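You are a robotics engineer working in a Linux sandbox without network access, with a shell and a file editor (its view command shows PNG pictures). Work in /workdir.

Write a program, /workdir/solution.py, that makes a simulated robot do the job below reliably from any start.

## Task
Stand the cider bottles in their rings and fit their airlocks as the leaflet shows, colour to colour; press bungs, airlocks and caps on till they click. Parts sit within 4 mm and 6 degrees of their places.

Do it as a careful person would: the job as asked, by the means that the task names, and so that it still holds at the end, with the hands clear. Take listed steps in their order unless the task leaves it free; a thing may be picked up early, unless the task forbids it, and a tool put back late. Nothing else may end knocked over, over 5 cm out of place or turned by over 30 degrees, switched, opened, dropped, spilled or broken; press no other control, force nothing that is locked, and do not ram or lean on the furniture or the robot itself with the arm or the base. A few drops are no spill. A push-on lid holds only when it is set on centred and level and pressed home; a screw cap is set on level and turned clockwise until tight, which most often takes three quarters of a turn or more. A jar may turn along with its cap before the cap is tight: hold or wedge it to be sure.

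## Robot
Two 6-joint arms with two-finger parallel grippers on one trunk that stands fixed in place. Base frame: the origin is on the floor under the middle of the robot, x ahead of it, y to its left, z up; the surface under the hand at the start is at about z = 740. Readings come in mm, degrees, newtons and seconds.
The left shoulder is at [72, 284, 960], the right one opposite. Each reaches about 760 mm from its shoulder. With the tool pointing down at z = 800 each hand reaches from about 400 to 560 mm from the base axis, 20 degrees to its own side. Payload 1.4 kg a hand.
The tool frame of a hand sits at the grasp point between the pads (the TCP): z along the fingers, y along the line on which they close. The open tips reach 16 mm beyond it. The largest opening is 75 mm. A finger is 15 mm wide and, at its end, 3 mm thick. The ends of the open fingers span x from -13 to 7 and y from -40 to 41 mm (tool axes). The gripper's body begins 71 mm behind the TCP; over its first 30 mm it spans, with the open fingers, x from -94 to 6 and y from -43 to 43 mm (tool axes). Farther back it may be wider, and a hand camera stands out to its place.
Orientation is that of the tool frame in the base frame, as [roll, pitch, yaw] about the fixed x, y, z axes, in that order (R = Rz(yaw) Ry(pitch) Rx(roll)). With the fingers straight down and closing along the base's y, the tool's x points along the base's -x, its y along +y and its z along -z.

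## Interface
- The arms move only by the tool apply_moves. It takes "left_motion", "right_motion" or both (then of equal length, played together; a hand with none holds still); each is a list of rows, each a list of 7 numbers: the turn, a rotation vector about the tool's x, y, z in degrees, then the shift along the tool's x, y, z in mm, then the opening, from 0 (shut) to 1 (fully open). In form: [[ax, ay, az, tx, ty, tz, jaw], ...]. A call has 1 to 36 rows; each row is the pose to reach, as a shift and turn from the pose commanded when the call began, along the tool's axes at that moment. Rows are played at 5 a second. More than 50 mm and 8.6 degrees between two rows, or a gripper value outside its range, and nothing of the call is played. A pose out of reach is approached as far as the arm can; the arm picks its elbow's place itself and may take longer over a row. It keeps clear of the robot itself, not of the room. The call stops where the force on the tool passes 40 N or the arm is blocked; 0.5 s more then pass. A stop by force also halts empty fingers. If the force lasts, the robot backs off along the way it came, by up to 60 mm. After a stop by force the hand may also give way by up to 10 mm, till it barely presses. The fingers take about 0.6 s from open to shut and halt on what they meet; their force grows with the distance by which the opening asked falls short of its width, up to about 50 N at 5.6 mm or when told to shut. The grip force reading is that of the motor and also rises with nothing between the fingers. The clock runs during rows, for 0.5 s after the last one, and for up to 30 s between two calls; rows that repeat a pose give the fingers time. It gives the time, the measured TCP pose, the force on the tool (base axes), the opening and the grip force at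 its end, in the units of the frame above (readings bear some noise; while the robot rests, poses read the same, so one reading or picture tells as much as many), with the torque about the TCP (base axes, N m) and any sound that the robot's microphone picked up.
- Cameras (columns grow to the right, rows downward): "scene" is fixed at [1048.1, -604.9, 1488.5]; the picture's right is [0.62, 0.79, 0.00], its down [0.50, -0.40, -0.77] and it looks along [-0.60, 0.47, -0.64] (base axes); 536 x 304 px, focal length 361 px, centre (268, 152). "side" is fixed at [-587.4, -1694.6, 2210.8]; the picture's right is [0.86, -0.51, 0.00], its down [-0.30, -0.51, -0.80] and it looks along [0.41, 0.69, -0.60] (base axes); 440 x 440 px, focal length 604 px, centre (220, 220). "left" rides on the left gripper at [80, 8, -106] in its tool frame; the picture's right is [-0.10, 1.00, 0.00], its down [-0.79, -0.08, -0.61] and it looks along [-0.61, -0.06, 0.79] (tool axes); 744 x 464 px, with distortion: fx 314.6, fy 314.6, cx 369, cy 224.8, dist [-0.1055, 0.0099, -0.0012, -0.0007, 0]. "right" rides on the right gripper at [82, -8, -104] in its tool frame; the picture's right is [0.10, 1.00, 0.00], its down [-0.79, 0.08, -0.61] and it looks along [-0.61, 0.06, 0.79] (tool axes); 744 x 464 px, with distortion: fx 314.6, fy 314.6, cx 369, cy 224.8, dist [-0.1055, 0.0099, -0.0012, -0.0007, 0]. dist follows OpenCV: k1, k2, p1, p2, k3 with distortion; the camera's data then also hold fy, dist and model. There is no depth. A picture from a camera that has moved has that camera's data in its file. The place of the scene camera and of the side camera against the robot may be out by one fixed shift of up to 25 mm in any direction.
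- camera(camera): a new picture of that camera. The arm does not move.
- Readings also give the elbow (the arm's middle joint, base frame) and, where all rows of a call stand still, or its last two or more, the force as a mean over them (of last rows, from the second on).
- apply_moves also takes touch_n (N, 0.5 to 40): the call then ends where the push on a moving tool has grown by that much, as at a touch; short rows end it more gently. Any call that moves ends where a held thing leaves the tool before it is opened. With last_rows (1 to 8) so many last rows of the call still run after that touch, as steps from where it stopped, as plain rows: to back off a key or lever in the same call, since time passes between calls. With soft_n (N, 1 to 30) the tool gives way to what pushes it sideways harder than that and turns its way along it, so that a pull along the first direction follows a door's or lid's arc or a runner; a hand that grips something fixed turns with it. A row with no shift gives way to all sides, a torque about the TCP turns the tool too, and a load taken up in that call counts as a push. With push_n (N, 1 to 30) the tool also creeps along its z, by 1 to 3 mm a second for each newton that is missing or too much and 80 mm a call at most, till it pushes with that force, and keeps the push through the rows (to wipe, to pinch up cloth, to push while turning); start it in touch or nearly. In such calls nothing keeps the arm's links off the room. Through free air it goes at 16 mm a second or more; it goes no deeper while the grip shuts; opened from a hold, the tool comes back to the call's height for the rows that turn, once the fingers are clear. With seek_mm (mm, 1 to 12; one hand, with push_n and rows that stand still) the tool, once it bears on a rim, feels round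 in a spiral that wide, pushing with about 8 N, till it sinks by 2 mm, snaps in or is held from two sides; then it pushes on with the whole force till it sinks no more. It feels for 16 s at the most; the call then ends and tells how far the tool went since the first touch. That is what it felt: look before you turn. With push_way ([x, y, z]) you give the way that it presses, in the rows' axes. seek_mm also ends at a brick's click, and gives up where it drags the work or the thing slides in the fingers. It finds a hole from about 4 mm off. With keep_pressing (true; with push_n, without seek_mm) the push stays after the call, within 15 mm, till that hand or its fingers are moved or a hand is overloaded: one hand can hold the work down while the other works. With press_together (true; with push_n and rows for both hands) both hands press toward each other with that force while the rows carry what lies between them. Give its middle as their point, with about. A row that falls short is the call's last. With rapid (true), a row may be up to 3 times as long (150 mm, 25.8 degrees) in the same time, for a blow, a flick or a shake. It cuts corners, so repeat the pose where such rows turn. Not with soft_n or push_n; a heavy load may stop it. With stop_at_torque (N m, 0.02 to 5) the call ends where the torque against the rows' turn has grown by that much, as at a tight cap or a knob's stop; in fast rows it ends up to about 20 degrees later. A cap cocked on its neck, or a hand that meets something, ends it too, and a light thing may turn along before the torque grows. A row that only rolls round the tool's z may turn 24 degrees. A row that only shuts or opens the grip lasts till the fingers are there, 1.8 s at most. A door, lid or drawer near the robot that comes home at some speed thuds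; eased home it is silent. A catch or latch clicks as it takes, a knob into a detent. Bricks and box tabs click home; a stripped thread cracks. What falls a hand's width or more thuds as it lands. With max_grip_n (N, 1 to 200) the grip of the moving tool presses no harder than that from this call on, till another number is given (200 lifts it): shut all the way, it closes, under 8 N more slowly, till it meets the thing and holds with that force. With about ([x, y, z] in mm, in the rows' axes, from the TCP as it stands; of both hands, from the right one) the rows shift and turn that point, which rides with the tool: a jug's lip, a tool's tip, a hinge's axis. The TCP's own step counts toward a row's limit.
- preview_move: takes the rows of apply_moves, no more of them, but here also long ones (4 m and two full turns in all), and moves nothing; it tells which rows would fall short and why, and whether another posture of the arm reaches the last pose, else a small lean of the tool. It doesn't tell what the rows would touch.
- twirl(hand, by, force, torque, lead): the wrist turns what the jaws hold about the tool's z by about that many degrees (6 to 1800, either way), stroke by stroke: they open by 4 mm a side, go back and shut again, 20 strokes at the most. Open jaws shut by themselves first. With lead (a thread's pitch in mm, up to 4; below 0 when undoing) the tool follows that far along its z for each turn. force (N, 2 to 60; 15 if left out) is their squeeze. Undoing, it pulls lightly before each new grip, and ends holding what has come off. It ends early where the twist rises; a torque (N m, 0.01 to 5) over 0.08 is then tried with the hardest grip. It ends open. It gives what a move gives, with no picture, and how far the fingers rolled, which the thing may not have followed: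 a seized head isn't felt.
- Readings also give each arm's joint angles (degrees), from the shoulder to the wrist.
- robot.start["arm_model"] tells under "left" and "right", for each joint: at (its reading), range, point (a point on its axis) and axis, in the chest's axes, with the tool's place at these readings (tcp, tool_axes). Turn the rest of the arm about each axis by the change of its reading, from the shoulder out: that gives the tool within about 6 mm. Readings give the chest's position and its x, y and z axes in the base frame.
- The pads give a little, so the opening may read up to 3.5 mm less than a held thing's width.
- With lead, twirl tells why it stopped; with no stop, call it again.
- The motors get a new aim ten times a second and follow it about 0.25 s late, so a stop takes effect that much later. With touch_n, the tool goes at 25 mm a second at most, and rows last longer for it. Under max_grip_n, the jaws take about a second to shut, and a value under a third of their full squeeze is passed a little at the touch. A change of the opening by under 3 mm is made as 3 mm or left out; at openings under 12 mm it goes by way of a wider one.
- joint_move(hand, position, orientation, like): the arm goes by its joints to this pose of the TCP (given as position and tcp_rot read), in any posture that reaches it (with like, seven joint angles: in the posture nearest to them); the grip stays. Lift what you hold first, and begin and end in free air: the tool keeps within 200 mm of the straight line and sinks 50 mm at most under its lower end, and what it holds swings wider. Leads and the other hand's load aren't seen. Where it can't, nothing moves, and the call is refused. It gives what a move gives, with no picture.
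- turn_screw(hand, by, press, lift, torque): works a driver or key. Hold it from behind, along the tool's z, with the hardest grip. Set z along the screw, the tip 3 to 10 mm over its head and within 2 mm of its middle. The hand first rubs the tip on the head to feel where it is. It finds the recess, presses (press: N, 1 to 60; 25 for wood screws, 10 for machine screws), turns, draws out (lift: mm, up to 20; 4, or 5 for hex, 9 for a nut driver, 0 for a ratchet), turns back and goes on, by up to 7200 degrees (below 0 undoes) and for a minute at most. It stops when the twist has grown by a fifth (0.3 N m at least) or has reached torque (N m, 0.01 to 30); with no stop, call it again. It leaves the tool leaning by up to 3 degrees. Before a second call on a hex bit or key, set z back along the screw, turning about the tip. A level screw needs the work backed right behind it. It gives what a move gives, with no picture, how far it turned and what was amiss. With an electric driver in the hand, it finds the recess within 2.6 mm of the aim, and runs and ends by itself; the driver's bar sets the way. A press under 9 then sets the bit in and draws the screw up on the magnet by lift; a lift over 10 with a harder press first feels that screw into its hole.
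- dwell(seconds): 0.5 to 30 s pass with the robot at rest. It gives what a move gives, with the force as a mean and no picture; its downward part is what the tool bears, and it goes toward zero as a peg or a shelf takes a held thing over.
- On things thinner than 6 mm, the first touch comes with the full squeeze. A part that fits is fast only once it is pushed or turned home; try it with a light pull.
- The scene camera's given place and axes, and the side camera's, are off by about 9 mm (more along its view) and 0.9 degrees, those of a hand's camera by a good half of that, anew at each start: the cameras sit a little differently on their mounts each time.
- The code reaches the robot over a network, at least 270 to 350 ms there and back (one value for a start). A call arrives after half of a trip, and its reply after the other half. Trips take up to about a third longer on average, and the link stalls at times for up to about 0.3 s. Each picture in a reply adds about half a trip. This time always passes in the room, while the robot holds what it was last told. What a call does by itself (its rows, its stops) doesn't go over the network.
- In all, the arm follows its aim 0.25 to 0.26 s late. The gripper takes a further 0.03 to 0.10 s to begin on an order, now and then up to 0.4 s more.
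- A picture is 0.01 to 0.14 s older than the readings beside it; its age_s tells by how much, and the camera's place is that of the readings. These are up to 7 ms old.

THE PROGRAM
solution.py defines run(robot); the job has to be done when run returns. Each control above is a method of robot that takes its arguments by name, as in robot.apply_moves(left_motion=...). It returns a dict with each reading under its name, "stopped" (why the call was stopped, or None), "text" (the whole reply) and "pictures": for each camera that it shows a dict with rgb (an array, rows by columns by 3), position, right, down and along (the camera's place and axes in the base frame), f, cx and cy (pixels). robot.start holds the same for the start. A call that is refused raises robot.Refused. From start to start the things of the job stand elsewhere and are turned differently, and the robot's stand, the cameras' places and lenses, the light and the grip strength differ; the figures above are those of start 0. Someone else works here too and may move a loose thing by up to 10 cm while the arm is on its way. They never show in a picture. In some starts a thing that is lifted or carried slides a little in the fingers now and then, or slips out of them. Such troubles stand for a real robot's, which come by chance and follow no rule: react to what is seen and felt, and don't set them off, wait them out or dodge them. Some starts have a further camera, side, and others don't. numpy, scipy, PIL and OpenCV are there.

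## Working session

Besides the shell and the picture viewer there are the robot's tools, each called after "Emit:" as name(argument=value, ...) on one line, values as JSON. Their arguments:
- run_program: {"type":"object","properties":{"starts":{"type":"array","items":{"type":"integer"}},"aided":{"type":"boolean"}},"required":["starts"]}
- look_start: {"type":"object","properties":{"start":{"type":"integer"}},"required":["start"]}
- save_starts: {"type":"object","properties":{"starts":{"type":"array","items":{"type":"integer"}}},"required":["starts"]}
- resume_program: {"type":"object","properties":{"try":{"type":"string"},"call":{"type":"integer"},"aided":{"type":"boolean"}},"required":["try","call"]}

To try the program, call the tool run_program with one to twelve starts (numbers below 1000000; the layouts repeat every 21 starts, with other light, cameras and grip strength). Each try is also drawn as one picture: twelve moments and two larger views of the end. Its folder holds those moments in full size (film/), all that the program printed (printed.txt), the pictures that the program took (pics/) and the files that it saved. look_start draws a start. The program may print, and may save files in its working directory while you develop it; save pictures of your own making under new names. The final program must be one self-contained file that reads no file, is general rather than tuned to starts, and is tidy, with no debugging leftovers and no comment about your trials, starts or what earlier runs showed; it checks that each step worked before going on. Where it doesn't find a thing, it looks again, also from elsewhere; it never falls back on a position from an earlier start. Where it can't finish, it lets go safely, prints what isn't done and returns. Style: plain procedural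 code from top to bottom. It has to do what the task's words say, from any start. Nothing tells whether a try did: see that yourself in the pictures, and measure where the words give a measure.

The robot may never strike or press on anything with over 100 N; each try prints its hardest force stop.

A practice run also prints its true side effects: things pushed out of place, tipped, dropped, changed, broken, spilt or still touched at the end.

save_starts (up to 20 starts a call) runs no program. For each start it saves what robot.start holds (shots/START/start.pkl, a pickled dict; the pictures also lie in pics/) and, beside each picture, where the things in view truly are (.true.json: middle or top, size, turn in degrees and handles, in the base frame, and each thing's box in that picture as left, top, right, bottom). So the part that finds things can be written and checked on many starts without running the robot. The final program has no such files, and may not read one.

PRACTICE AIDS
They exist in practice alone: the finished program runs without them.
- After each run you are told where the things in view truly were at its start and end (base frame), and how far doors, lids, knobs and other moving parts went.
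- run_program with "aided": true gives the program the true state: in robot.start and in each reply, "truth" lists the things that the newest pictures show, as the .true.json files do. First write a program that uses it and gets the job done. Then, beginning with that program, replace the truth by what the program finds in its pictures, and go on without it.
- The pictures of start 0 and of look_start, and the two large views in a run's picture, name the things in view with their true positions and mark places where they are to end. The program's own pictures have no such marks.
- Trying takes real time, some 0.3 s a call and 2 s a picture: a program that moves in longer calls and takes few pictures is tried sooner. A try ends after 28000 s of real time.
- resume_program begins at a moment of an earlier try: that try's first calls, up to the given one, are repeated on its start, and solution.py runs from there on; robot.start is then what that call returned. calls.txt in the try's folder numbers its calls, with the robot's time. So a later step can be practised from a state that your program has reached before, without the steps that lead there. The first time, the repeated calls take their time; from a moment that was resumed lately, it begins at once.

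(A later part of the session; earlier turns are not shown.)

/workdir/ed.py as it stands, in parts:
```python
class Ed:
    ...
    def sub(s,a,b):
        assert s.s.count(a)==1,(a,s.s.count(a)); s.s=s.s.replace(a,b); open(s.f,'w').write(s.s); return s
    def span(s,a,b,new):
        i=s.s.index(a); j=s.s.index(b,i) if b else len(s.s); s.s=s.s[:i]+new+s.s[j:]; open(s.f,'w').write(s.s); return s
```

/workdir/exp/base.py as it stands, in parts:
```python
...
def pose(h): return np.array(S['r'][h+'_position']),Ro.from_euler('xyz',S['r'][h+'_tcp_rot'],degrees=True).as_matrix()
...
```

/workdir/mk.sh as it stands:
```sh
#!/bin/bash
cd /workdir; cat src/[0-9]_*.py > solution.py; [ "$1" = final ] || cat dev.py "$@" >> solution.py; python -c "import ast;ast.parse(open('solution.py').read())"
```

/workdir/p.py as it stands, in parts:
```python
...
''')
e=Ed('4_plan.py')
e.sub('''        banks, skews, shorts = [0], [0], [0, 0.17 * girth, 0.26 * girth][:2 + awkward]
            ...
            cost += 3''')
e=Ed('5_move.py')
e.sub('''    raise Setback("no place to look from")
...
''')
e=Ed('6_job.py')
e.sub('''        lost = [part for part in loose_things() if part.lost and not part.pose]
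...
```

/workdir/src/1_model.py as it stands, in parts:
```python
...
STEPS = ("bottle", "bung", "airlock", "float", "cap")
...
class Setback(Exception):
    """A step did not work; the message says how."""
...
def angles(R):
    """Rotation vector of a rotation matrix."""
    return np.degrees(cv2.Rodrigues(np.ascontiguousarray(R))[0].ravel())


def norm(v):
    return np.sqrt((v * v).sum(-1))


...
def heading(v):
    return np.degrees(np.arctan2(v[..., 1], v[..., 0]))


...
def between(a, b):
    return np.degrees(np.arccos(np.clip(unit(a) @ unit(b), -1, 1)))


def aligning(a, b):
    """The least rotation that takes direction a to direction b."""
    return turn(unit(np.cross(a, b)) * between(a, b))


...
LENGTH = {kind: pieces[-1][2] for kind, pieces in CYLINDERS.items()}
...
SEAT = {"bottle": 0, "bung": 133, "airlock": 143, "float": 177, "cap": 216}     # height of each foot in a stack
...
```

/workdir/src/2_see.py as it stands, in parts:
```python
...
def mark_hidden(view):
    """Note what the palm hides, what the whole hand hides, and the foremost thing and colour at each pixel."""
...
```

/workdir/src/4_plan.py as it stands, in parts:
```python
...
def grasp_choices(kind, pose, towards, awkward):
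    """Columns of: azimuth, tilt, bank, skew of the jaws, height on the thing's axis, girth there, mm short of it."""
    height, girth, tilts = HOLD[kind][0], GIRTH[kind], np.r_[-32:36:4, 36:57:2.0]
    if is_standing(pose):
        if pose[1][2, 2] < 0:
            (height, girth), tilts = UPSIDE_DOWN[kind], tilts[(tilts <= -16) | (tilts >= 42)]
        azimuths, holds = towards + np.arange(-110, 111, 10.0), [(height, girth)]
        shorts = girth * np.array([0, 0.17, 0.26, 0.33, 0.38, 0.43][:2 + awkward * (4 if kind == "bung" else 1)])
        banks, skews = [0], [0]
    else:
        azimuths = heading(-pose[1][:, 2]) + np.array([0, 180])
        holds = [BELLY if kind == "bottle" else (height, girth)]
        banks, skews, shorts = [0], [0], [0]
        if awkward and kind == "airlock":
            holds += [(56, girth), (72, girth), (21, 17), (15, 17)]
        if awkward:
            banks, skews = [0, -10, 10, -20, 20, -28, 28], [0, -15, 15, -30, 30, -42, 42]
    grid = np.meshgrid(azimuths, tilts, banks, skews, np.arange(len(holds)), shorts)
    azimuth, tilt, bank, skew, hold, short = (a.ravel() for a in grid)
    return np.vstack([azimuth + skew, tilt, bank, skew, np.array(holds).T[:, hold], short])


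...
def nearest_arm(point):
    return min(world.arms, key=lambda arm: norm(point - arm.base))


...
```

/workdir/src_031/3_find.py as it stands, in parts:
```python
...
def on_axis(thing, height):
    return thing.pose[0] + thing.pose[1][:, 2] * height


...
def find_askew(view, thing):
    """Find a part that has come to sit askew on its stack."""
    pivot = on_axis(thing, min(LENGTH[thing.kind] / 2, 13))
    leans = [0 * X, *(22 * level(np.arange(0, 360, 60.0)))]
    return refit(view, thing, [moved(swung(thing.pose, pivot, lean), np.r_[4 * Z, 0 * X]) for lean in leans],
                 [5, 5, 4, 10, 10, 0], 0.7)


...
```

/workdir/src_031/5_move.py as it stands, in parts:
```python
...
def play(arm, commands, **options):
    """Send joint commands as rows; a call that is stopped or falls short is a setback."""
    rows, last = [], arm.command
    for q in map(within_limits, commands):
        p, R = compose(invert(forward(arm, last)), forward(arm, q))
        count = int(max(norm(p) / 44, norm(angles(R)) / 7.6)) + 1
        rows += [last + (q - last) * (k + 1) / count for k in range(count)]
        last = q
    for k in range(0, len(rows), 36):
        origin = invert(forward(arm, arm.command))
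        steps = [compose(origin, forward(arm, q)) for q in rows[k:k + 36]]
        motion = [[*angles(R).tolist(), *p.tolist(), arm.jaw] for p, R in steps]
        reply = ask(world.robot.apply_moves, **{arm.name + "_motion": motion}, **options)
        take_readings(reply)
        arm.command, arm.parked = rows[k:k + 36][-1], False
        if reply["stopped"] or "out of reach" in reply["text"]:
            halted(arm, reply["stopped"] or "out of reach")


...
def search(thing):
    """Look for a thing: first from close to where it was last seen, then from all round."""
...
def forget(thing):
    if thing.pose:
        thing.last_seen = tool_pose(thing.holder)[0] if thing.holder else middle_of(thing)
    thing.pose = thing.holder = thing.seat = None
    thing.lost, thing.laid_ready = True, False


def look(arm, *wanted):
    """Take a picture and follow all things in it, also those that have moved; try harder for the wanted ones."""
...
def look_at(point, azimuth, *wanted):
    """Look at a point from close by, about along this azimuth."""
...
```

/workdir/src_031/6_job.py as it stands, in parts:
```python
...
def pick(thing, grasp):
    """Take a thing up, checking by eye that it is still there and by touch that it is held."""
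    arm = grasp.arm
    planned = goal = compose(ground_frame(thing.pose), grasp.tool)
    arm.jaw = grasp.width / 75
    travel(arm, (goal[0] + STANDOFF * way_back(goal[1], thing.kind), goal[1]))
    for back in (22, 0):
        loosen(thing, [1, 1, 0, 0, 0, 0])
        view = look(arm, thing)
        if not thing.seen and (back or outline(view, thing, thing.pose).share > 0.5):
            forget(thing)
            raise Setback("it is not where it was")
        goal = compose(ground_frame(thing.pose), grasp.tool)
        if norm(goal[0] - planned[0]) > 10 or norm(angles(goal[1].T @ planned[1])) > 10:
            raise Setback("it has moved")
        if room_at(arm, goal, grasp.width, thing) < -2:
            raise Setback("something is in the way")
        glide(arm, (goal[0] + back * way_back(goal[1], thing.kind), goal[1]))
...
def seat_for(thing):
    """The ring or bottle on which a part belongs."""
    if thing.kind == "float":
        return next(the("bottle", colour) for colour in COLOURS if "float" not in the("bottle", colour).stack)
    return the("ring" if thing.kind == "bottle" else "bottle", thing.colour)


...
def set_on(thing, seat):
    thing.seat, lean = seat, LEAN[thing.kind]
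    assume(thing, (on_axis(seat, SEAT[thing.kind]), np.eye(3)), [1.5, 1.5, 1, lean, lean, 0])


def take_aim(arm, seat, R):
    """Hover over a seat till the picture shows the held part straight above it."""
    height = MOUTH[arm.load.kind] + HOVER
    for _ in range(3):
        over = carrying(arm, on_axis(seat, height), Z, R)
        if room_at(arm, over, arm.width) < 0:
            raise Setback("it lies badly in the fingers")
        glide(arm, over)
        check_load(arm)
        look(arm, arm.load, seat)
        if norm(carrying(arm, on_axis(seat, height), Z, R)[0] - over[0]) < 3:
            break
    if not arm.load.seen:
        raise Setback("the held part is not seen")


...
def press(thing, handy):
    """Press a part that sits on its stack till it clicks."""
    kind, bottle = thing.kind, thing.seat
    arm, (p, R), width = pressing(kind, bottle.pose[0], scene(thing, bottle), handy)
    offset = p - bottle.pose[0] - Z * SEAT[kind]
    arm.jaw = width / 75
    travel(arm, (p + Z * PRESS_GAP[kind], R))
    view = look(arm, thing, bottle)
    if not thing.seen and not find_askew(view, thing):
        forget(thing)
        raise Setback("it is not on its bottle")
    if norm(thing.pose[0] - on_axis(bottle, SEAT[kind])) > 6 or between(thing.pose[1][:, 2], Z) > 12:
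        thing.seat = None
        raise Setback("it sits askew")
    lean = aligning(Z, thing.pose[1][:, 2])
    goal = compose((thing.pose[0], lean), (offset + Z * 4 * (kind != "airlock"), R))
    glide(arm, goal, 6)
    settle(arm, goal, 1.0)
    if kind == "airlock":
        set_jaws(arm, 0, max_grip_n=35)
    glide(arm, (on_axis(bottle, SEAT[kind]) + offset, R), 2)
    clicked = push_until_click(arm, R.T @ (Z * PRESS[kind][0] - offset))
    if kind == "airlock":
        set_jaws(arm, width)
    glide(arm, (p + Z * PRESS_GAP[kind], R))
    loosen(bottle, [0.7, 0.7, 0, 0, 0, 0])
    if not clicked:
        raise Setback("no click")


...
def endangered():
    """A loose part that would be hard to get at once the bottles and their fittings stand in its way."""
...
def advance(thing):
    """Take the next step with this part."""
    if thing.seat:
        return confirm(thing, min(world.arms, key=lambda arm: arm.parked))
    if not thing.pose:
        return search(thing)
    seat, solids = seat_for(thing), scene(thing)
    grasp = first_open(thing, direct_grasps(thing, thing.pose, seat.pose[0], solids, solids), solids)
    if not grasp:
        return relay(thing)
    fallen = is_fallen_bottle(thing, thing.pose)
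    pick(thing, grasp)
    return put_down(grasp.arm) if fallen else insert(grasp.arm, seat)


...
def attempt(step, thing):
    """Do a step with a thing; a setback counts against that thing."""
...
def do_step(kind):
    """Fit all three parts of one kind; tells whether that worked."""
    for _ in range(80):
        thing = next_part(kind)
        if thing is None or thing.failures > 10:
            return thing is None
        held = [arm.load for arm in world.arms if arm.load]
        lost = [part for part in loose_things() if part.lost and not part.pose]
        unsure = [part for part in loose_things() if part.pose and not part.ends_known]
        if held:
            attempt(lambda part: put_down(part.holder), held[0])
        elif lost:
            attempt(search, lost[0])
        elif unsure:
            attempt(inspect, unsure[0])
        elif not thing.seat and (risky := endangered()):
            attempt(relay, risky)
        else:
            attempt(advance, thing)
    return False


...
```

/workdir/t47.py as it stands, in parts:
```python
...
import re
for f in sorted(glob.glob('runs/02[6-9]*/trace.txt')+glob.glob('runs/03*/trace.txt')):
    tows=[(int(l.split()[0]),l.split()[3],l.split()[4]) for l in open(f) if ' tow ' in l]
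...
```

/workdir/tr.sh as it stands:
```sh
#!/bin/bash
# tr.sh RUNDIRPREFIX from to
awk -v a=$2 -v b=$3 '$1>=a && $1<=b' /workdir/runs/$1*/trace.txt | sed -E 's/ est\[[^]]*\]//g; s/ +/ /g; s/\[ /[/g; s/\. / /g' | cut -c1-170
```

View /workdir/view/a.png

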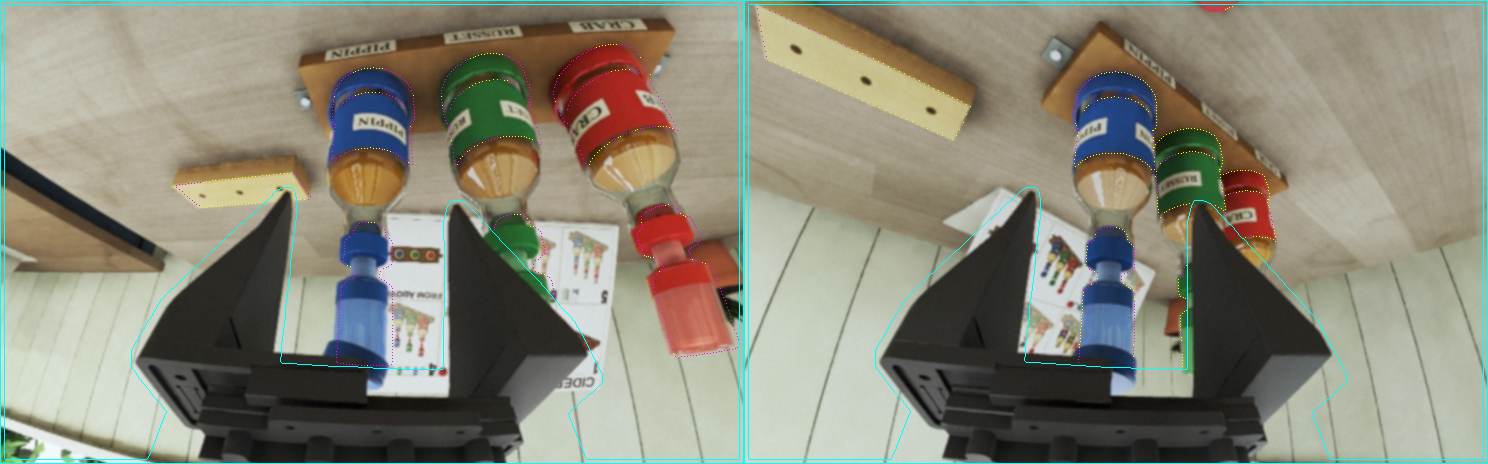

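```bash
cd /workdir; grep -H "UNSEEN" runs/0{25,27,28,30,31}*/trace.txt | grep -v "| rin-. UNSEEN" | sed -E 's/runs\///; s/\/trace.txt//; s/ est\[[^]]*\]//g; s/ +/ /g; s/\[ /[/g; s/\. / /g' | cut -c1-150 | awk -F: '{c[$1]++; if (c[$1]<=4) print}'
```

```text
025_start128:185 375.1 look bun-r[0.64 n47 s1.2] t0 err[3.5 -1.4 -1.1] t1 | bot-r UNSEEN[none] t1 err[4.6 -0.7 1.4] t0
025_start128:191 382.3 look bun-r[0.66 n35 s1.0] t3 err[2.8 -2.4 -2.2] t4 | bot-r UNSEEN[none] t1 err[1.6 -1.7 -0.6] t3
025_start128:193 384.3 look bun-r[0.64 n47 s0.9] t0 err[3.9 -0.5 -0.7] t1 | bot-r UNSEEN[none] t1 err[4.6 -1.7 1.4] t0
025_start128:306 564.9 look air-r UNSEEN[0.20 n18 s2.0] t92 err[7.6 -16.9 -1.7] t90
025_start129:227 414.8 look bun-g[0.93 n79 s2.1] t0 err[-3.6 0.2 -1.4] t2 | bot-g UNSEEN[none] t1 err[-3.8 -0.2 2.1] t0
025_start129:269 485.9 look bun-b[1.00 n78 s1.6] t0 err[-2.2 -1 -0.5] t1 | bot-b UNSEEN[none] t1 err[-2 0.2 2.7] t0
025_start129:280 501.6 look bun-b[0.81 n65 s1.5] t1 err[-2.4 0.1 0.8] t0 | bot-b UNSEEN[none] t1 err[-2.2 0.1 2.7] t0
025_start131:181 376.2 look bun-r[0.87 n71 s1.0] t1 err[-0.5 1.2 -1.6] t1 | bot-r UNSEEN[none] t1 err[0.1 1 0.6] t0
025_start131:183 379.4 look bun-r[0.61 n50 s1.2] t0 err[-0 0.3 -1 ] t1 | bot-r UNSEEN[none] t1 err[0.1 1 0.6] t0
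025_start131:187 384.6 look bun-r[0.72 n31 s1.6] t2 err[-1.3 0.4 -1.4] t1 | bot-r UNSEEN[none] t1 err[-0.9 -0 -0.4] t1
025_start131:220 445.6 look bun-g[0.78 n63 s1.8] t0 err[0.4 1.3 -0.2] t1 | bot-g UNSEEN[none] t0 err[-0.1 1.3 1 ] t0
025_start132:218 403.0 look bun-r[0.99 n76 s2.1] t2 err[-3.4 2.1 1.4] t3 | bot-r UNSEEN[none] t0 err[-1.9 2.7 1.5] t0
025_start132:250 463.3 look bun-b UNSEEN[0.37 n25 s1.2] t0 err[17.5 28.2 -3 ] t90
025_start133:180 366.5 look bun-g[0.96 n79 s1.1] t1 err[0.9 2.1 0.8] t1 | bot-g UNSEEN[none] t1 err[-1.2 0.9 1.7] t0
025_start133:182 369.0 look bun-g[0.67 n55 s2.4] t0 err[1.3 1.8 0.9] t1 | bot-g UNSEEN[none] t1 err[-1.2 0.9 1.7] t0
025_start133:191 380.1 look bun-g[0.84 n54 s2.6] t1 err[-1.3 1.2 -0.2] t2 | bot-g UNSEEN[none] t1 err[-1.1 1 1.7] t0
025_start133:362 714.1 look air-b[0.82 n113 s1.2] t2 err[1 1.9 2.3] t2 | bot-b UNSEEN[0.52 n41 s5.3] t1 err[-8.1 3.2 -1.1] t6
025_start135:138 267.4 look bun-b[0.78 n64 s2.5] t0 err[0.8 2.4 -0.7] t1 | bot-b UNSEEN[none] t0 err[-0.4 2.5 1.9] t0
025_start135:175 332.8 look bun-g[0.91 n72 s2.2] t1 err[-0.2 3.2 0.4] t1 | bot-g UNSEEN[none] t1 err[0.2 2.6 1.9] t0
025_start135:711 1469.3 look flo-w UNSEEN[0.30 n19 s1.4] t0 err[-636.2 617.7 -197 ] t0
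025_start136:136 267.6 look bun-r[0.57 n46 s1.6] t0 err[2.3 0.2 0.3] t2 | bot-r UNSEEN[none] t0 err[2.3 0.4 1.3] t0
025_start136:646 1138.2 look cap-r UNSEEN[0.99 n80 s7.9] t0 err[2.6 1.5 -4.7] t15 | bot-r[0.87 n66 s1.0] t0 err[2.1 0.7 0.8] t0
025_start137:156 298.3 look bun-r[0.82 n66 s1.7] t0 err[-1.3 -0.7 -1.4] t1 | bot-r UNSEEN[none] t0 err[-0.7 -2.3 0.6] t0
025_start137:170 325.1 look bun-r[0.99 n81 s0.7] t1 err[-0.4 -1.6 -0.9] t0 | bot-r UNSEEN[none] t0 err[-0.7 -2.1 0.6] t0
027_start22: 45 109.9 look bun-g UNSEEN[0.80 n43 s0.8] t0 err[-36.1 -0.4 -1.6] t63
027_start22: 66 169.7 look bun-g UNSEEN[0.97 n64 s2.0] t68 err[-0.3 2.5 -0.3] t63
027_start43: 47 111.8 look bun-g UNSEEN[0.76 n54 s1.5] t78 err[2.4 1.2 2 ] t63
027_start44: 71 170.2 look flo-w UNSEEN[0.40 n33 s2.4] t0 err[-1.6 -2.2 0.2] t0
028_start211:159 355.6 look bun-b[0.99 n78 s2.3] t1 err[-3.7 2.3 1.8] t1 | bot-b UNSEEN[none] t1 err[-2.4 2.5 2.3] t0
028_start211:242 529.3 look bun-g UNSEEN[0.91 n62 s1.3] t63 err[-0.2 2.2 -0.3] t63
028_start211:248 540.5 look bun-g UNSEEN[0.85 n56 s2.3] t62 err[-2 0.9 0.9] t63
028_start211:254 551.8 look bun-g UNSEEN[0.82 n53 s2.6] t63 err[-1.1 1.5 0.2] t63
028_start213:181 394.8 look bun-g UNSEEN[none] t0 err[-3.2 -50.8 -0.6] t0
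028_start213:199 432.8 look bun-g[0.95 n77 s2.4] t0 err[-1.3 -0 0.6] t0 | bot-g UNSEEN[none] t1 err[-1.5 -0.3 2 ] t0
028_start213:246 524.8 look bun-b[0.83 n73 s1.3] t1 err[-1.8 0.1 1.2] t1 | bot-b UNSEEN[none] t1 err[-0.4 0.6 2.4] t0
028_start213:251 532.4 look bun-b[0.79 n54 s1.1] t3 err[-1.3 -0.6 0.5] t3 | bot-b UNSEEN[none] t1 err[-3.4 1.6 0.4] t3
028_start214:106 280.4 look bot-g UNSEEN[none] t2 err[89.7 112.7 123.4] t90
028_start215:229 557.0 look bun-g[0.95 n80 s0.7] t0 err[1.3 -0.1 -0.6] t0 | bot-g UNSEEN[none] t0 err[-0.2 0.8 1.2] t0
028_start222:562 1216.6 look flo-w[0.94 n85 s1.7] t1 err[-3.1 0.9 0.7] t2 | bot-b UNSEEN[none] t1 err[173.7 0.9 60.7] t90
028_start222:564 1219.4 look flo-w[0.96 n86 s0.7] t1 err[-2.6 0.6 0.7] t1 | bot-b UNSEEN[none] t1 err[173.7 0.9 60.7] t90
028_start222:573 1235.5 look bot-b UNSEEN[none] t1 err[173.7 0.9 60.7] t90
028_start222:575 1239.7 look bot-b UNSEEN[0.19 n18 s4.1] t1 err[173.5 1.1 60.7] t90
028_start229:218 478.9 look bun-r[0.95 n80 s2.6] t1 err[-2.2 1.4 0.4] t1 | bot-r UNSEEN[none] t1 err[-1.9 1 1.9] t0
028_start230:164 378.8 look bun-g[1.00 n84 s1.1] t0 err[-0.2 1.7 -0.3] t1 | bot-g UNSEEN[none] t0 err[-1.4 -0.5 1.6] t0
028_start230:176 398.1 look bun-g[0.97 n76 s0.5] t1 err[-1.3 0 0.1] t0 | bot-g UNSEEN[none] t0 err[-1.5 -0.5 1.6] t0
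028_start230:202 447.1 look bun-r[1.00 n85 s2.0] t0 err[-0.2 1.7 -1.4] t1 | bot-r UNSEEN[none] t1 err[-1 0.4 1.1] t0
030_start210:156 304.0 look bun-g UNSEEN[none] t0 err[58.7 -43.9 -0.3] t0
030_start212:219 466.0 look bun-r[0.66 n49 s1.7] t0 err[1.1 -0.3 -0.3] t1 | bot-r UNSEEN[none] t1 err[0.9 -0.6 1.6] t0
030_start212:265 546.6 look bun-b[0.67 n52 s1.6] t1 err[-3.7 3.4 -2.4] t33 | bot-b UNSEEN[none] t1 err[0.5 -0.5 2.1] t0
030_start212:273 556.7 look bun-b[0.80 n41 s1.8] t0 err[-4.9 3.9 -4.4] t35 | bot-b UNSEEN[none] t1 err[-1.6 0.5 1.1] t2
030_start212:276 560.7 look bun-b[0.66 n52 s2.7] t3 err[-5.4 3.7 -3 ] t36 | bot-b UNSEEN[none] t1 err[0.4 -0.5 2.1] t0
030_start214:168 375.9 look bun-r[0.73 n61 s1.6] t0 err[-0.7 -3.4 -4.3] t32 | bot-r UNSEEN[none] t1 err[2.7 0.4 1.6] t0
030_start214:278 563.7 look bun-r[0.91 n73 s0.9] t0 err[2.8 1.2 -0.4] t0 | bot-r UNSEEN[none] t1 err[2.3 0.4 2.1] t0
030_start214:280 566.4 look bun-r[0.62 n50 s1.3] t0 err[2.9 1.3 0.2] t1 | bot-r UNSEEN[none] t1 err[2.2 0.4 2.1] t0
030_start214:399 783.3 look air-g[0.75 n83 s1.2] t2 err[2.5 0.5 0.9] t3 | bot-g UNSEEN[0.68 n54 s5.2] t0 err[1.1 -0.5 0.1] t2
030_start222:472 961.2 look air-r UNSEEN[none] t90 err[1.5 2.1 -0.8] t90
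030_start224: 74 179.3 look flo-w UNSEEN[0.64 n16 s0.6] t91 err[69.8 153.6 -10.8] t0
030_start224:180 375.1 look bun-r[0.91 n74 s2.5] t0 err[-3.8 1.3 0.1] t0 | bot-r UNSEEN[none] t1 err[-2.7 2 1.9] t0
030_start224:186 382.4 look bun-r[0.79 n48 s1.7] t2 err[-3.1 1.1 0.3] t3 | bot-r UNSEEN[none] t1 err[-5.7 -0.1 -0.1] t3
030_start224:189 386.5 look bun-r[0.86 n69 s2.1] t0 err[-2 1.6 0.4] t1 | bot-r UNSEEN[none] t1 err[-2.7 0.9 1.9] t0
030_start228:207 440.1 look bun-b[0.90 n77 s2.0] t1 err[0.1 2.6 -0.7] t0 | bot-b UNSEEN[none] t0 err[-0.9 0.8 2.2] t0
030_start228:216 451.1 look bun-b[0.93 n80 s2.5] t3 err[-0.2 2.5 -0.6] t2 | bot-b UNSEEN[none] t0 err[-2.9 -0.2 1.3] t2
030_start228:219 455.1 look bun-b[0.98 n82 s2.4] t1 err[-0.1 2.6 0.2] t1 | bot-b UNSEEN[none] t0 err[-0.9 1.8 2.3] t0
030_start228:313 627.8 look bun-g[0.95 n79 s1.4] t0 err[0.3 2 0.7] t1 | bot-g UNSEEN[none] t1 err[-1 1.1 1.8] t0
030_start251:147 319.4 look bun-g[1.00 n79 s0.5] t0 err[-1.4 2.4 -0.6] t1 | bot-g UNSEEN[none] t1 err[-2.5 0.6 2.4] t0
030_start251:159 336.4 look bun-g[0.80 n65 s1.7] t0 err[-0.9 3 0.3] t0 | bot-g UNSEEN[none] t1 err[-2.4 0.7 2.5] t0
030_start251:166 345.0 look bun-g[0.78 n59 s2.1] t2 err[0.1 3.1 0.1] t2 | bot-g UNSEEN[none] t1 err[-4.4 -1.4 0.5] t2
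030_start251:169 349.0 look bun-g[0.84 n69 s2.1] t0 err[-0.7 2.3 -0.4] t0 | bot-g UNSEEN[none] t1 err[-2.4 -0.3 2.5] t0
031_start228:187 392.2 look bun-b[0.89 n73 s2.5] t1 err[-0.3 3.3 -0.6] t0 | bot-b UNSEEN[none] t0 err[-2.6 2 2.2] t0
031_start228:196 403.2 look bun-b[0.93 n79 s2.4] t3 err[-0.4 3.1 -0.7] t2 | bot-b UNSEEN[none] t0 err[-3.6 1 1.2] t1
031_start228:199 407.1 look bun-b[0.96 n81 s2.3] t1 err[-0.6 3.1 -0.3] t1 | bot-b UNSEEN[none] t0 err[-2.6 1.9 2.3] t0
031_start228:300 586.4 look bun-g[0.93 n76 s2.1] t0 err[-1.4 3 1.1] t1 | bot-g UNSEEN[none] t1 err[-1.4 1.8 2 ] t0
031_start252: 94 197.6 look bot-b UNSEEN[none] t0 err[-5.8 -0.2 0.2] t0
031_start252:213 477.4 look bot-b UNSEEN[0.27 n7 s0.5] t1 err[-17.2 -5.8 -19.2] t0
031_start252:295 692.5 look bot-b UNSEEN[0.38 n28 s2.1] t1 err[-8.1 -9.6 -19.5] t0
031_start252:378 908.4 look bot-b UNSEEN[0.71 n17 s0.8] t1 err[-8.8 -8.8 -19.4] t0
031_start253:190 362.4 look bun-b UNSEEN[none] t0 err[-54.3 -49.3 -0.6] t0
031_start253:216 419.9 look bun-b[0.98 n79 s2.3] t1 err[-2.4 2.4 1.7] t0 | bot-b UNSEEN[none] t1 err[-2.5 1.3 2.2] t0
031_start253:262 500.7 look bun-g[0.94 n74 s2.3] t1 err[-3.7 1.9 1.6] t1 | bot-g UNSEEN[none] t1 err[-2.4 1.4 2.3] t0
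031_start253:572 1072.0 look cap-b UNSEEN[0.36 n30 s4.4] t0 err[0.1 4.1 -2.4] t20 | bot-b[0.88 n76 s2.2] t0 err[-0.6 0.9 2.1] t0
031_start256:253 490.1 look bun-b[0.78 n61 s1.8] t1 err[-0.6 0.4 0.1] t1 | bot-b UNSEEN[none] t1 err[-2.2 0.7 2.4] t0
031_start256:473 835.7 look air-g[0.67 n66 s1.6] t2 err[-3.2 -0.8 0.6] t2 | bot-g UNSEEN[0.44 n36 s1.8] t0 err[-2.2 0.5 0.2] t2
031_start260:162 328.1 look bun-g UNSEEN[none] t0 err[0.8 3.1 -0.7] t0
031_start260:171 347.5 look bun-g[0.59 n46 s1.7] t0 err[-1.9 1.7 -0.3] t0 | bot-g UNSEEN[none] t1 err[-1.9 2.3 1.5] t0
031_start260:211 415.1 look bun-b[1.00 n83 s1.9] t1 err[-1.8 2.2 1.8] t1 | bot-b UNSEEN[none] t1 err[-0.7 2 2.3] t0
031_start260:409 787.4 look air-b UNSEEN[0.34 n26 s2.5] t91 err[2.6 0.7 0.2] t90
```

```bash
cd /workdir; python - <<'E'
from ed import Ed
e=Ed('5_move.py')
e.sub("count = int(max(norm(p) / 44, norm(angles(R)) / 7.6)) + 1","count = int(max(norm(p) / 44, norm(angles(R)) / 7.6, np.abs(q - last).max() / 10)) + 1")
e=Ed('6_job.py')
e.sub('''def take_aim(''','''def check_seated(view, thing):
    """Make sure that a picture shows a part straight on its seat."""
    if not thing.seen and not find_askew(view, thing):
        forget(thing)
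        raise Setback("it is not on its seat")
    if norm(thing.pose[0] - on_axis(thing.seat, SEAT[thing.kind])) > 6 or between(thing.pose[1][:, 2], Z) > 12:
        thing.seat = None
        raise Setback("it sits askew")


def seek(thing):
    """Look for a part: on its seat, if it was last seen there, and then on the table."""
    seat, kind, last_seen = seat_for(thing), thing.kind, thing.last_seen
    due = kind == "bottle" or seat.fitted and STEPS[len(seat.stack)] == kind != "float"
    if due and last_seen is not None and norm((last_seen - seat.pose[0])[:2]) < 60:
        thing.lost, spot = False, on_axis(seat, SEAT[kind] + LENGTH[kind] / 2)
        for swing in (0, 50):
            view = look_at(spot, heading(spot - nearest_arm(spot).base) + swing, seat)
            set_on(thing, seat)
            mark_hidden(view)
            if find_askew(view, thing):
                return
            thing.pose = thing.seat = None
    search(thing)


def take_aim(''')
e.span('''    view = look(arm, thing, bottle)
    if not thing.seen and not find_askew''','''    lean = aligning(Z, thing.pose''','''    check_seated(look(arm, thing, bottle), thing)
''')
e.span('''        look(arm, thing)
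        if not thing.seen or norm((thing.pose[0] - thing.seat''','''    else:
        cup =''','''        check_seated(look(arm, thing), thing)
''')
e.sub("        return search(thing)\n    seat, solids","        return seek(thing)\n    seat, solids")
e.sub('''        elif lost:
            attempt(search, lost[0])
''','''        elif thing.seat:
            attempt(advance, thing)
        elif lost:
            attempt(seek, lost[0])
''')
e.sub("elif not thing.seat and (risky := endangered()):","elif risky := endangered():")
E
./tr.sh 031_start253 160 200
```

```text
166 314.6 HEARD/STOP snap None
167 317.1 push_until_click True
168 318.4 pick bun-g [4 52 0 0 20 34 15.]
171 329.6 look bun-g[1.00 n66 s0.5] t0 err[-0.1 1.1 -1 ] t0
173 332.3 look bun-g[1.00 n40 s1.1] t0 err[-0.3 1.1 -1 ] t0
175 336.0 settle miss[-0.2 -0.1 -0.5] trim[-0 0.3 -0.2 -0.1 0 -0.1]
176 339.6 set_jaws w23.9 f9.0
177 341.2 set_jaws w54.0 f0.0
177 341.2 PRINT green bung: the fingers missed it
177 341.2 recover 
178 342.9 pick bun-g [4 52 0 0 20 34 15.]
180 344.7 look bun-g[1.00 n65 s1.4] t0 err[-0.3 1.6 -1 ] t0
182 347.3 look bun-g[1.00 n45 s1.0] t0 err[-0.4 1.5 -1 ] t0
184 351.0 settle miss[-0.3 -0.8 -0.1] trim[0 0.1 -0.2 -0.2 -0 -0 ]
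185 354.4 set_jaws w26.0 f8.5
186 356.1 set_jaws w54.2 f0.1
186 356.1 PRINT green bung: the fingers missed it
186 356.1 recover 
187 357.7 pick bun-b [2 40 0 0 20 34 0.]
190 362.4 locate bun-b None true[[748.0, -228.0, 753.0]]
190 362.4 look bun-b UNSEEN[none] t0 err[-54.3 -49.3 -0.6] t0
190 362.4 PRINT blue bung: it is not where it was
190 362.4 recover 
190 362.4 search bun-b 
194 368.5 locate bun-b 1.0 t0 err[0.3 0.8 -0.1] t0
194 368.5 tow bun-b right 
197 379.8 look bun-b[1.00 n62 s0.8] t0 err[0.5 1.4 -0.2] t0
198 382.6 settle miss[0.4 -0.1 1.3] trim[0 0 0 0 0 0.]
```

```bash
cd /workdir; ./tr.sh 031_start253 200 262 | grep -v "settle\|insert\|dip\|sink\|HEARD" | cut -c1-110; grep -h "pick.*[ 1][0-9]\.\]" runs/0{28,30,31}*/trace.txt | grep -v " 0\.\]" | sed -E 's/ +/ /g' | cut -c1-80
```

```text
201 390.7 set_jaws w44.3 f0.0
202 390.7 look bun-b[1.00 n59 s1.3] t0 err[-0.4 1 -0.2] t0
202 390.7 pick bun-b [6 46 0 0 20 34 0.]
205 400.9 look bun-b[1.00 n69 s0.2] t0 err[-0.4 1.1 -0.2] t0
207 403.5 locate rac-y None true[[610.0, -200.0, 755.0]]
207 403.5 look bun-b[1.00 n54 s0.7] t0 err[-0.1 1.4 -0.3] t0
209 408.6 set_jaws w31.1 f12.0
211 411.0 look bun-b[1.00 n80 s1.3] t0 err[0.5 1.7 -0.8] t0
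214 417.6 look bun-b[0.99 n80 s1.3] t0 err[-1.5 1.8 0.3] t0 | bot-b[0.85 n41 s1.7] t1 err[-2.5 1.2 2.3] t0
216 419.9 locate bun-g 1.0 t0 err[4.7 0.9 0 ] t0
216 419.9 locate cap-b 1.0 t0 err[3.8 1.9 0 ] t0
216 419.9 look bun-b[0.98 n79 s2.3] t1 err[-2.4 2.4 1.7] t0 | bot-b UNSEEN[none] t1 err[-2.5 1.3 2.2] t0
224 429.4 look bun-b[0.94 n60 s2.3] t1 err[-1.5 2.8 0.5] t1 | bot-b[0.94 n45 s3.4] t1 err[-2.2 1.2 2.2] t0
225 431.7 set_jaws w53.1 f0.0
226 433.3 press bun-b right 
229 437.2 look bun-b[1.00 n72 s0.9] t1 err[-2.5 2.2 1.1] t0 | bot-b[0.95 n41 s2.0] t1 err[-2.3 1.2 2.2] t0
238 450.8 push_until_click True
239 452.3 tow bun-g right 
242 460.2 look bun-g[1.00 n63 s1.6] t0 err[-0 0.2 0.3] t0
246 471.2 set_jaws w44.5 f0.1
247 471.2 look bun-g[0.99 n77 s1.6] t0 err[-1 0.8 0.2] t0
247 471.2 pick bun-g [14 44 0 0 20 34 0.]
250 479.0 look bun-g[1.00 n62 s0.8] t0 err[-0 0.3 0.4] t0
252 481.8 look bun-g[1.00 n46 s0.6] t0 err[-0.2 0.3 0.3] t0
255 488.3 set_jaws w31.3 f11.9
257 491.1 look bun-g[0.91 n74 s3.0] t1 err[0.9 1.7 -0.2] t0
260 498.0 look bun-g[0.86 n70 s2.0] t0 err[-3.3 2.1 1.4] t0 | bot-g[0.75 n40 s2.5] t1 err[-2.3 1.5 2.3] t0
262 500.7 look bun-g[0.94 n74 s2.3] t1 err[-3.7 1.9 1.6] t1 | bot-g UNSEEN[none] t1 err[-2.4 1.4 2.3] t0
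121 268.5 pick bun-g [ 4. 52. 0. 0. 20. 34. 15.]
132 298.5 pick bun-g [ 4. 52. 0. 0. 20. 34. 15.]
511 1112.9 pick flo-w [-52. 56. 0. 0. 33. 22. 4.]
155 391.9 pick bun-r [38. 56. 0. 0. 20. 34. 6.]
144 312.2 pick bun-g [-4. 56. 0. 0. 20. 34. 6.]
588 1204.4 pick flo-w [-53. 56. 0. 0. 33. 22. 4.]
678 1313.8 pick cap-r [-4. 52. 0. 0. 11. 40. 7.]
168 318.4 pick bun-g [ 4. 52. 0. 0. 20. 34. 15.]
178 342.9 pick bun-g [ 4. 52. 0. 0. 20. 34. 15.]
460 876.8 pick flo-w [-52. 56. 0. 0. 33. 22. 4.]
```

```bash
cd /workdir; python - <<'E'
from ed import Ed
e=Ed('4_plan.py')
e.sub("shorts = girth * np.array([0, 0.17, 0.26, 0.33, 0.38, 0.43][:2 + awkward * (4 if kind == \"bung\" else 1)])","shorts = girth * np.array([0, 0.17, 0.26][:2 + awkward])")
E
bash mk.sh; cat mock.py; nproc; free -g | head -2
```

```text
from off import *
import traceback, top, os
from scipy.spatial.transform import Rotation as Ro
class Refused(Exception): pass
def mock_run(i,verbose=False):
    global look,survey,search,play
    survey_world(i); rb=world.robot
    arms,things,cov,leaf=pickle.load(open(f'/workdir/maps/{i}.pkl','rb'))
    seed=int(os.environ.get('PERT',0))
    if seed:
        rng=np.random.default_rng([seed,i]); arms=pickle.load(open(f'/workdir/maps/{rng.integers(21)}.pkl','rb'))[0]
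        for a in arms: a.errors[OFFSET]+=rng.normal(0,.5,6)*ERROR_SIGMA[OFFSET]*[0,0,0,1,1,1]
        for t in things:
            if t.pose: t.pose=(t.pose[0]+rng.normal(0,1,3)*[1.2,1.2,.3],turn(Z*rng.normal(0,1))@t.pose[1])
    stats=Record(calls=0,rows=0,pics=0,log=[],worst=99)
    def set_reply(arm,q):
        arm.reading=forward(arm,q)
    def m_play(arm,commands,**o):
        c=np.array(commands); over=max(norm(forward(arm,x)[0]-forward(arm,within_limits(x))[0]) for x in c)
        if over>4 and not stats.pressing: stats.log.append(f'LIMIT{over:.0f}')
        q=within_limits(c[-1]); arm.command=q; arm.parked=False; stats.calls+=1; stats.rows+=len(c)
        set_reply(arm,q+arm.burden*bearing(arm,q,forward(arm,q)[0]))
        arm.width=arm.jaw*75 if arm.jaw else stats.girth
    stats.pressing=False; stats.girth=34
    def m_look(arm,*w):
        stats.pics+=1
        for t in w: t.seen=True
    def m_survey():
        for a,b in zip(world.arms,arms): a.errors=b.errors
        for arm in world.arms: park(arm)
        for a,b in zip(world.things,things): a.pose=b.pose
        for k,c,p,R in true_things(util.truth(i)):
            if k in('cap','bottle') and the(k,c).pose is None: the(k,c).pose=(p,R)
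        world.leaflet=leaf; world.table=table_grid()
    def m_push(arm,lever): stats.calls+=8; stats.rows+=24; return True
    G=globals(); import off
    o_pick,o_put=ORIG['pick'],ORIG['put_down']
    def m_pick(t,g):
        stats.girth=g.girth; stats.log.append(f'{t.kind[:3]}-{t.colour[0]}:{g.arm.name[0]}{g.info[1]:.0f}'+(f'b{g.info[2]:.0f}s{g.info[3]:.0f}h{g.info[4]:.0f}' if g.info[2] or g.info[3] or g.girth==17 else '')+(f'~{g.info[6]:.0f}' if g.info[6] else '')); o_pick(t,g)
    def m_put(a,k=None):
        stats.log[-1]+='>'
        if len(stats.log)>3 and len(set(stats.log[-3:]))==1:
            pickle.dump((world.arms,world.things,world.cov,world.leaflet,world.table),open(f'/tmp/loop{i}.pkl','wb')); util.sheet([top.top_view()],f'view/loop{i}.png',1); raise KeyboardInterrupt
        o_put(a,k)
    def m_path(arm,a,b,w,S,load=None,upright=False,**k):
        r=ORIG["find_path"](arm,a,b,w,S,load,upright,**k)
        if r is None and load is not None:
            stats.log.append(f'NOPATH{a.round()}{b.round()}{clearance(arm,*poses_at(arm,np.array([a,b])),w,S,load).round()}'); pickle.dump((arm,a,b,w,S,load,upright),open(f'/tmp/path{i}.pkl','wb')); raise KeyboardInterrupt
        return r
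    off.find_path=m_path
    def m_tow(t,a,pose,pull): stats.log.append(f'TOW{t.kind}{place_of(a,pose)[3:].round()}{pull.round()}'); ORIG['tow'](t,a,pose,pull)
    off.tow=m_tow
    def m_print(*a): stats.log.append('['+' '.join(map(str,a))+']')
    off.__dict__.update(play=m_play,shows_float=lambda *a:True,look=m_look,survey=m_survey,push_until_click=m_push,pick=m_pick,put_down=m_put,print=m_print)
    t0=time.time()
    try: off.run(rb)
    except KeyboardInterrupt: pass
    except Exception: traceback.print_exc()
    print(f'L{i}',' '.join(stats.log[:70]).replace('[All three bottles are fitted.]','OK'),f'| {stats.calls}c {stats.rows}r {stats.pics}p {time.time()-t0:.0f}s',flush=True)
ORIG=dict(tow=tow,find_path=find_path,pick=pick,put_down=put_down)
for i in map(int,sys.argv[1:]): mock_run(i)
2
               total        used        free      shared  buff/cache   available
Mem:               3           0           3           0           0           3
```

```bash
cd /workdir; (python mock.py 0 1 2 3 4 5 6 7 8 9 10 > mock_a.out 2>&1 &); python mock.py 11 12 13 14 15 16 17 18 19 20 > mock_b.out 2>&1; sleep 45; cat mock_a.out mock_b.out | awk '{n=gsub(/>/,">"); t=gsub(/TOW/,"TOW"); s=gsub(/~/,"~"); l=gsub(/LIMIT/,"LIMIT"); print $1, "relays",n,"tows",t,"short",s,"lim",l, ($0 ~ /OK \|/ ? "OK" : "FAIL"), $(NF-3), $NF}'
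```

```text
L0 relays 3 tows 0 short 0 lim 0 OK 393c 23s
L1 relays 3 tows 1 short 0 lim 0 OK 403c 24s
L2 relays 6 tows 0 short 0 lim 0 OK 428c 44s
L3 relays 5 tows 0 short 0 lim 0 OK 422c 34s
L4 relays 3 tows 0 short 0 lim 0 OK 398c 39s
L5 relays 6 tows 0 short 1 lim 0 OK 435c 47s
L6 relays 3 tows 0 short 0 lim 0 OK 396c 28s
L7 relays 5 tows 0 short 0 lim 1 OK 425c 46s
L8 relays 6 tows 0 short 0 lim 0 OK 436c 43s
L9 relays 4 tows 0 short 1 lim 0 OK 415c 32s
L11 relays 2 tows 0 short 0 lim 0 OK 380c 20s
L12 relays 6 tows 0 short 1 lim 0 OK 440c 48s
L13 relays 4 tows 0 short 0 lim 0 OK 410c 29s
L14 relays 4 tows 0 short 0 lim 0 OK 402c 33s
L15 relays 3 tows 0 short 0 lim 0 OK 390c 24s
L16 relays 8 tows 0 short 0 lim 0 OK 449c 43s
L17 relays 5 tows 0 short 0 lim 0 OK 411c 36s
L18 relays 6 tows 1 short 0 lim 0 OK 438c 44s
L19 relays 7 tows 0 short 0 lim 1 OK 440c 36s
L20 relays 3 tows 0 short 0 lim 0 OK 397c 22s
```

```bash
cd /workdir; tail -1 mock_a.out | cut -c1-300; bash mk.sh; rm -rf src_032; cp -r src src_032
```

```text
L9 bot-g:l36 bot-b:r36 bot-r:l32 bun-b:l54 bun-g:r40 bun-r:r16> bun-r:l16 air-g:r40> air-g:l-24 air-r:r16> air-r:l-16 air-b:r-24 flo-w:r56> flo-w:l28 flo-w:r50 flo-w:l40 cap-g:l28 cap-r:l52~7 cap-b:l36 OK | 415c 2663r 118p 32s
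```

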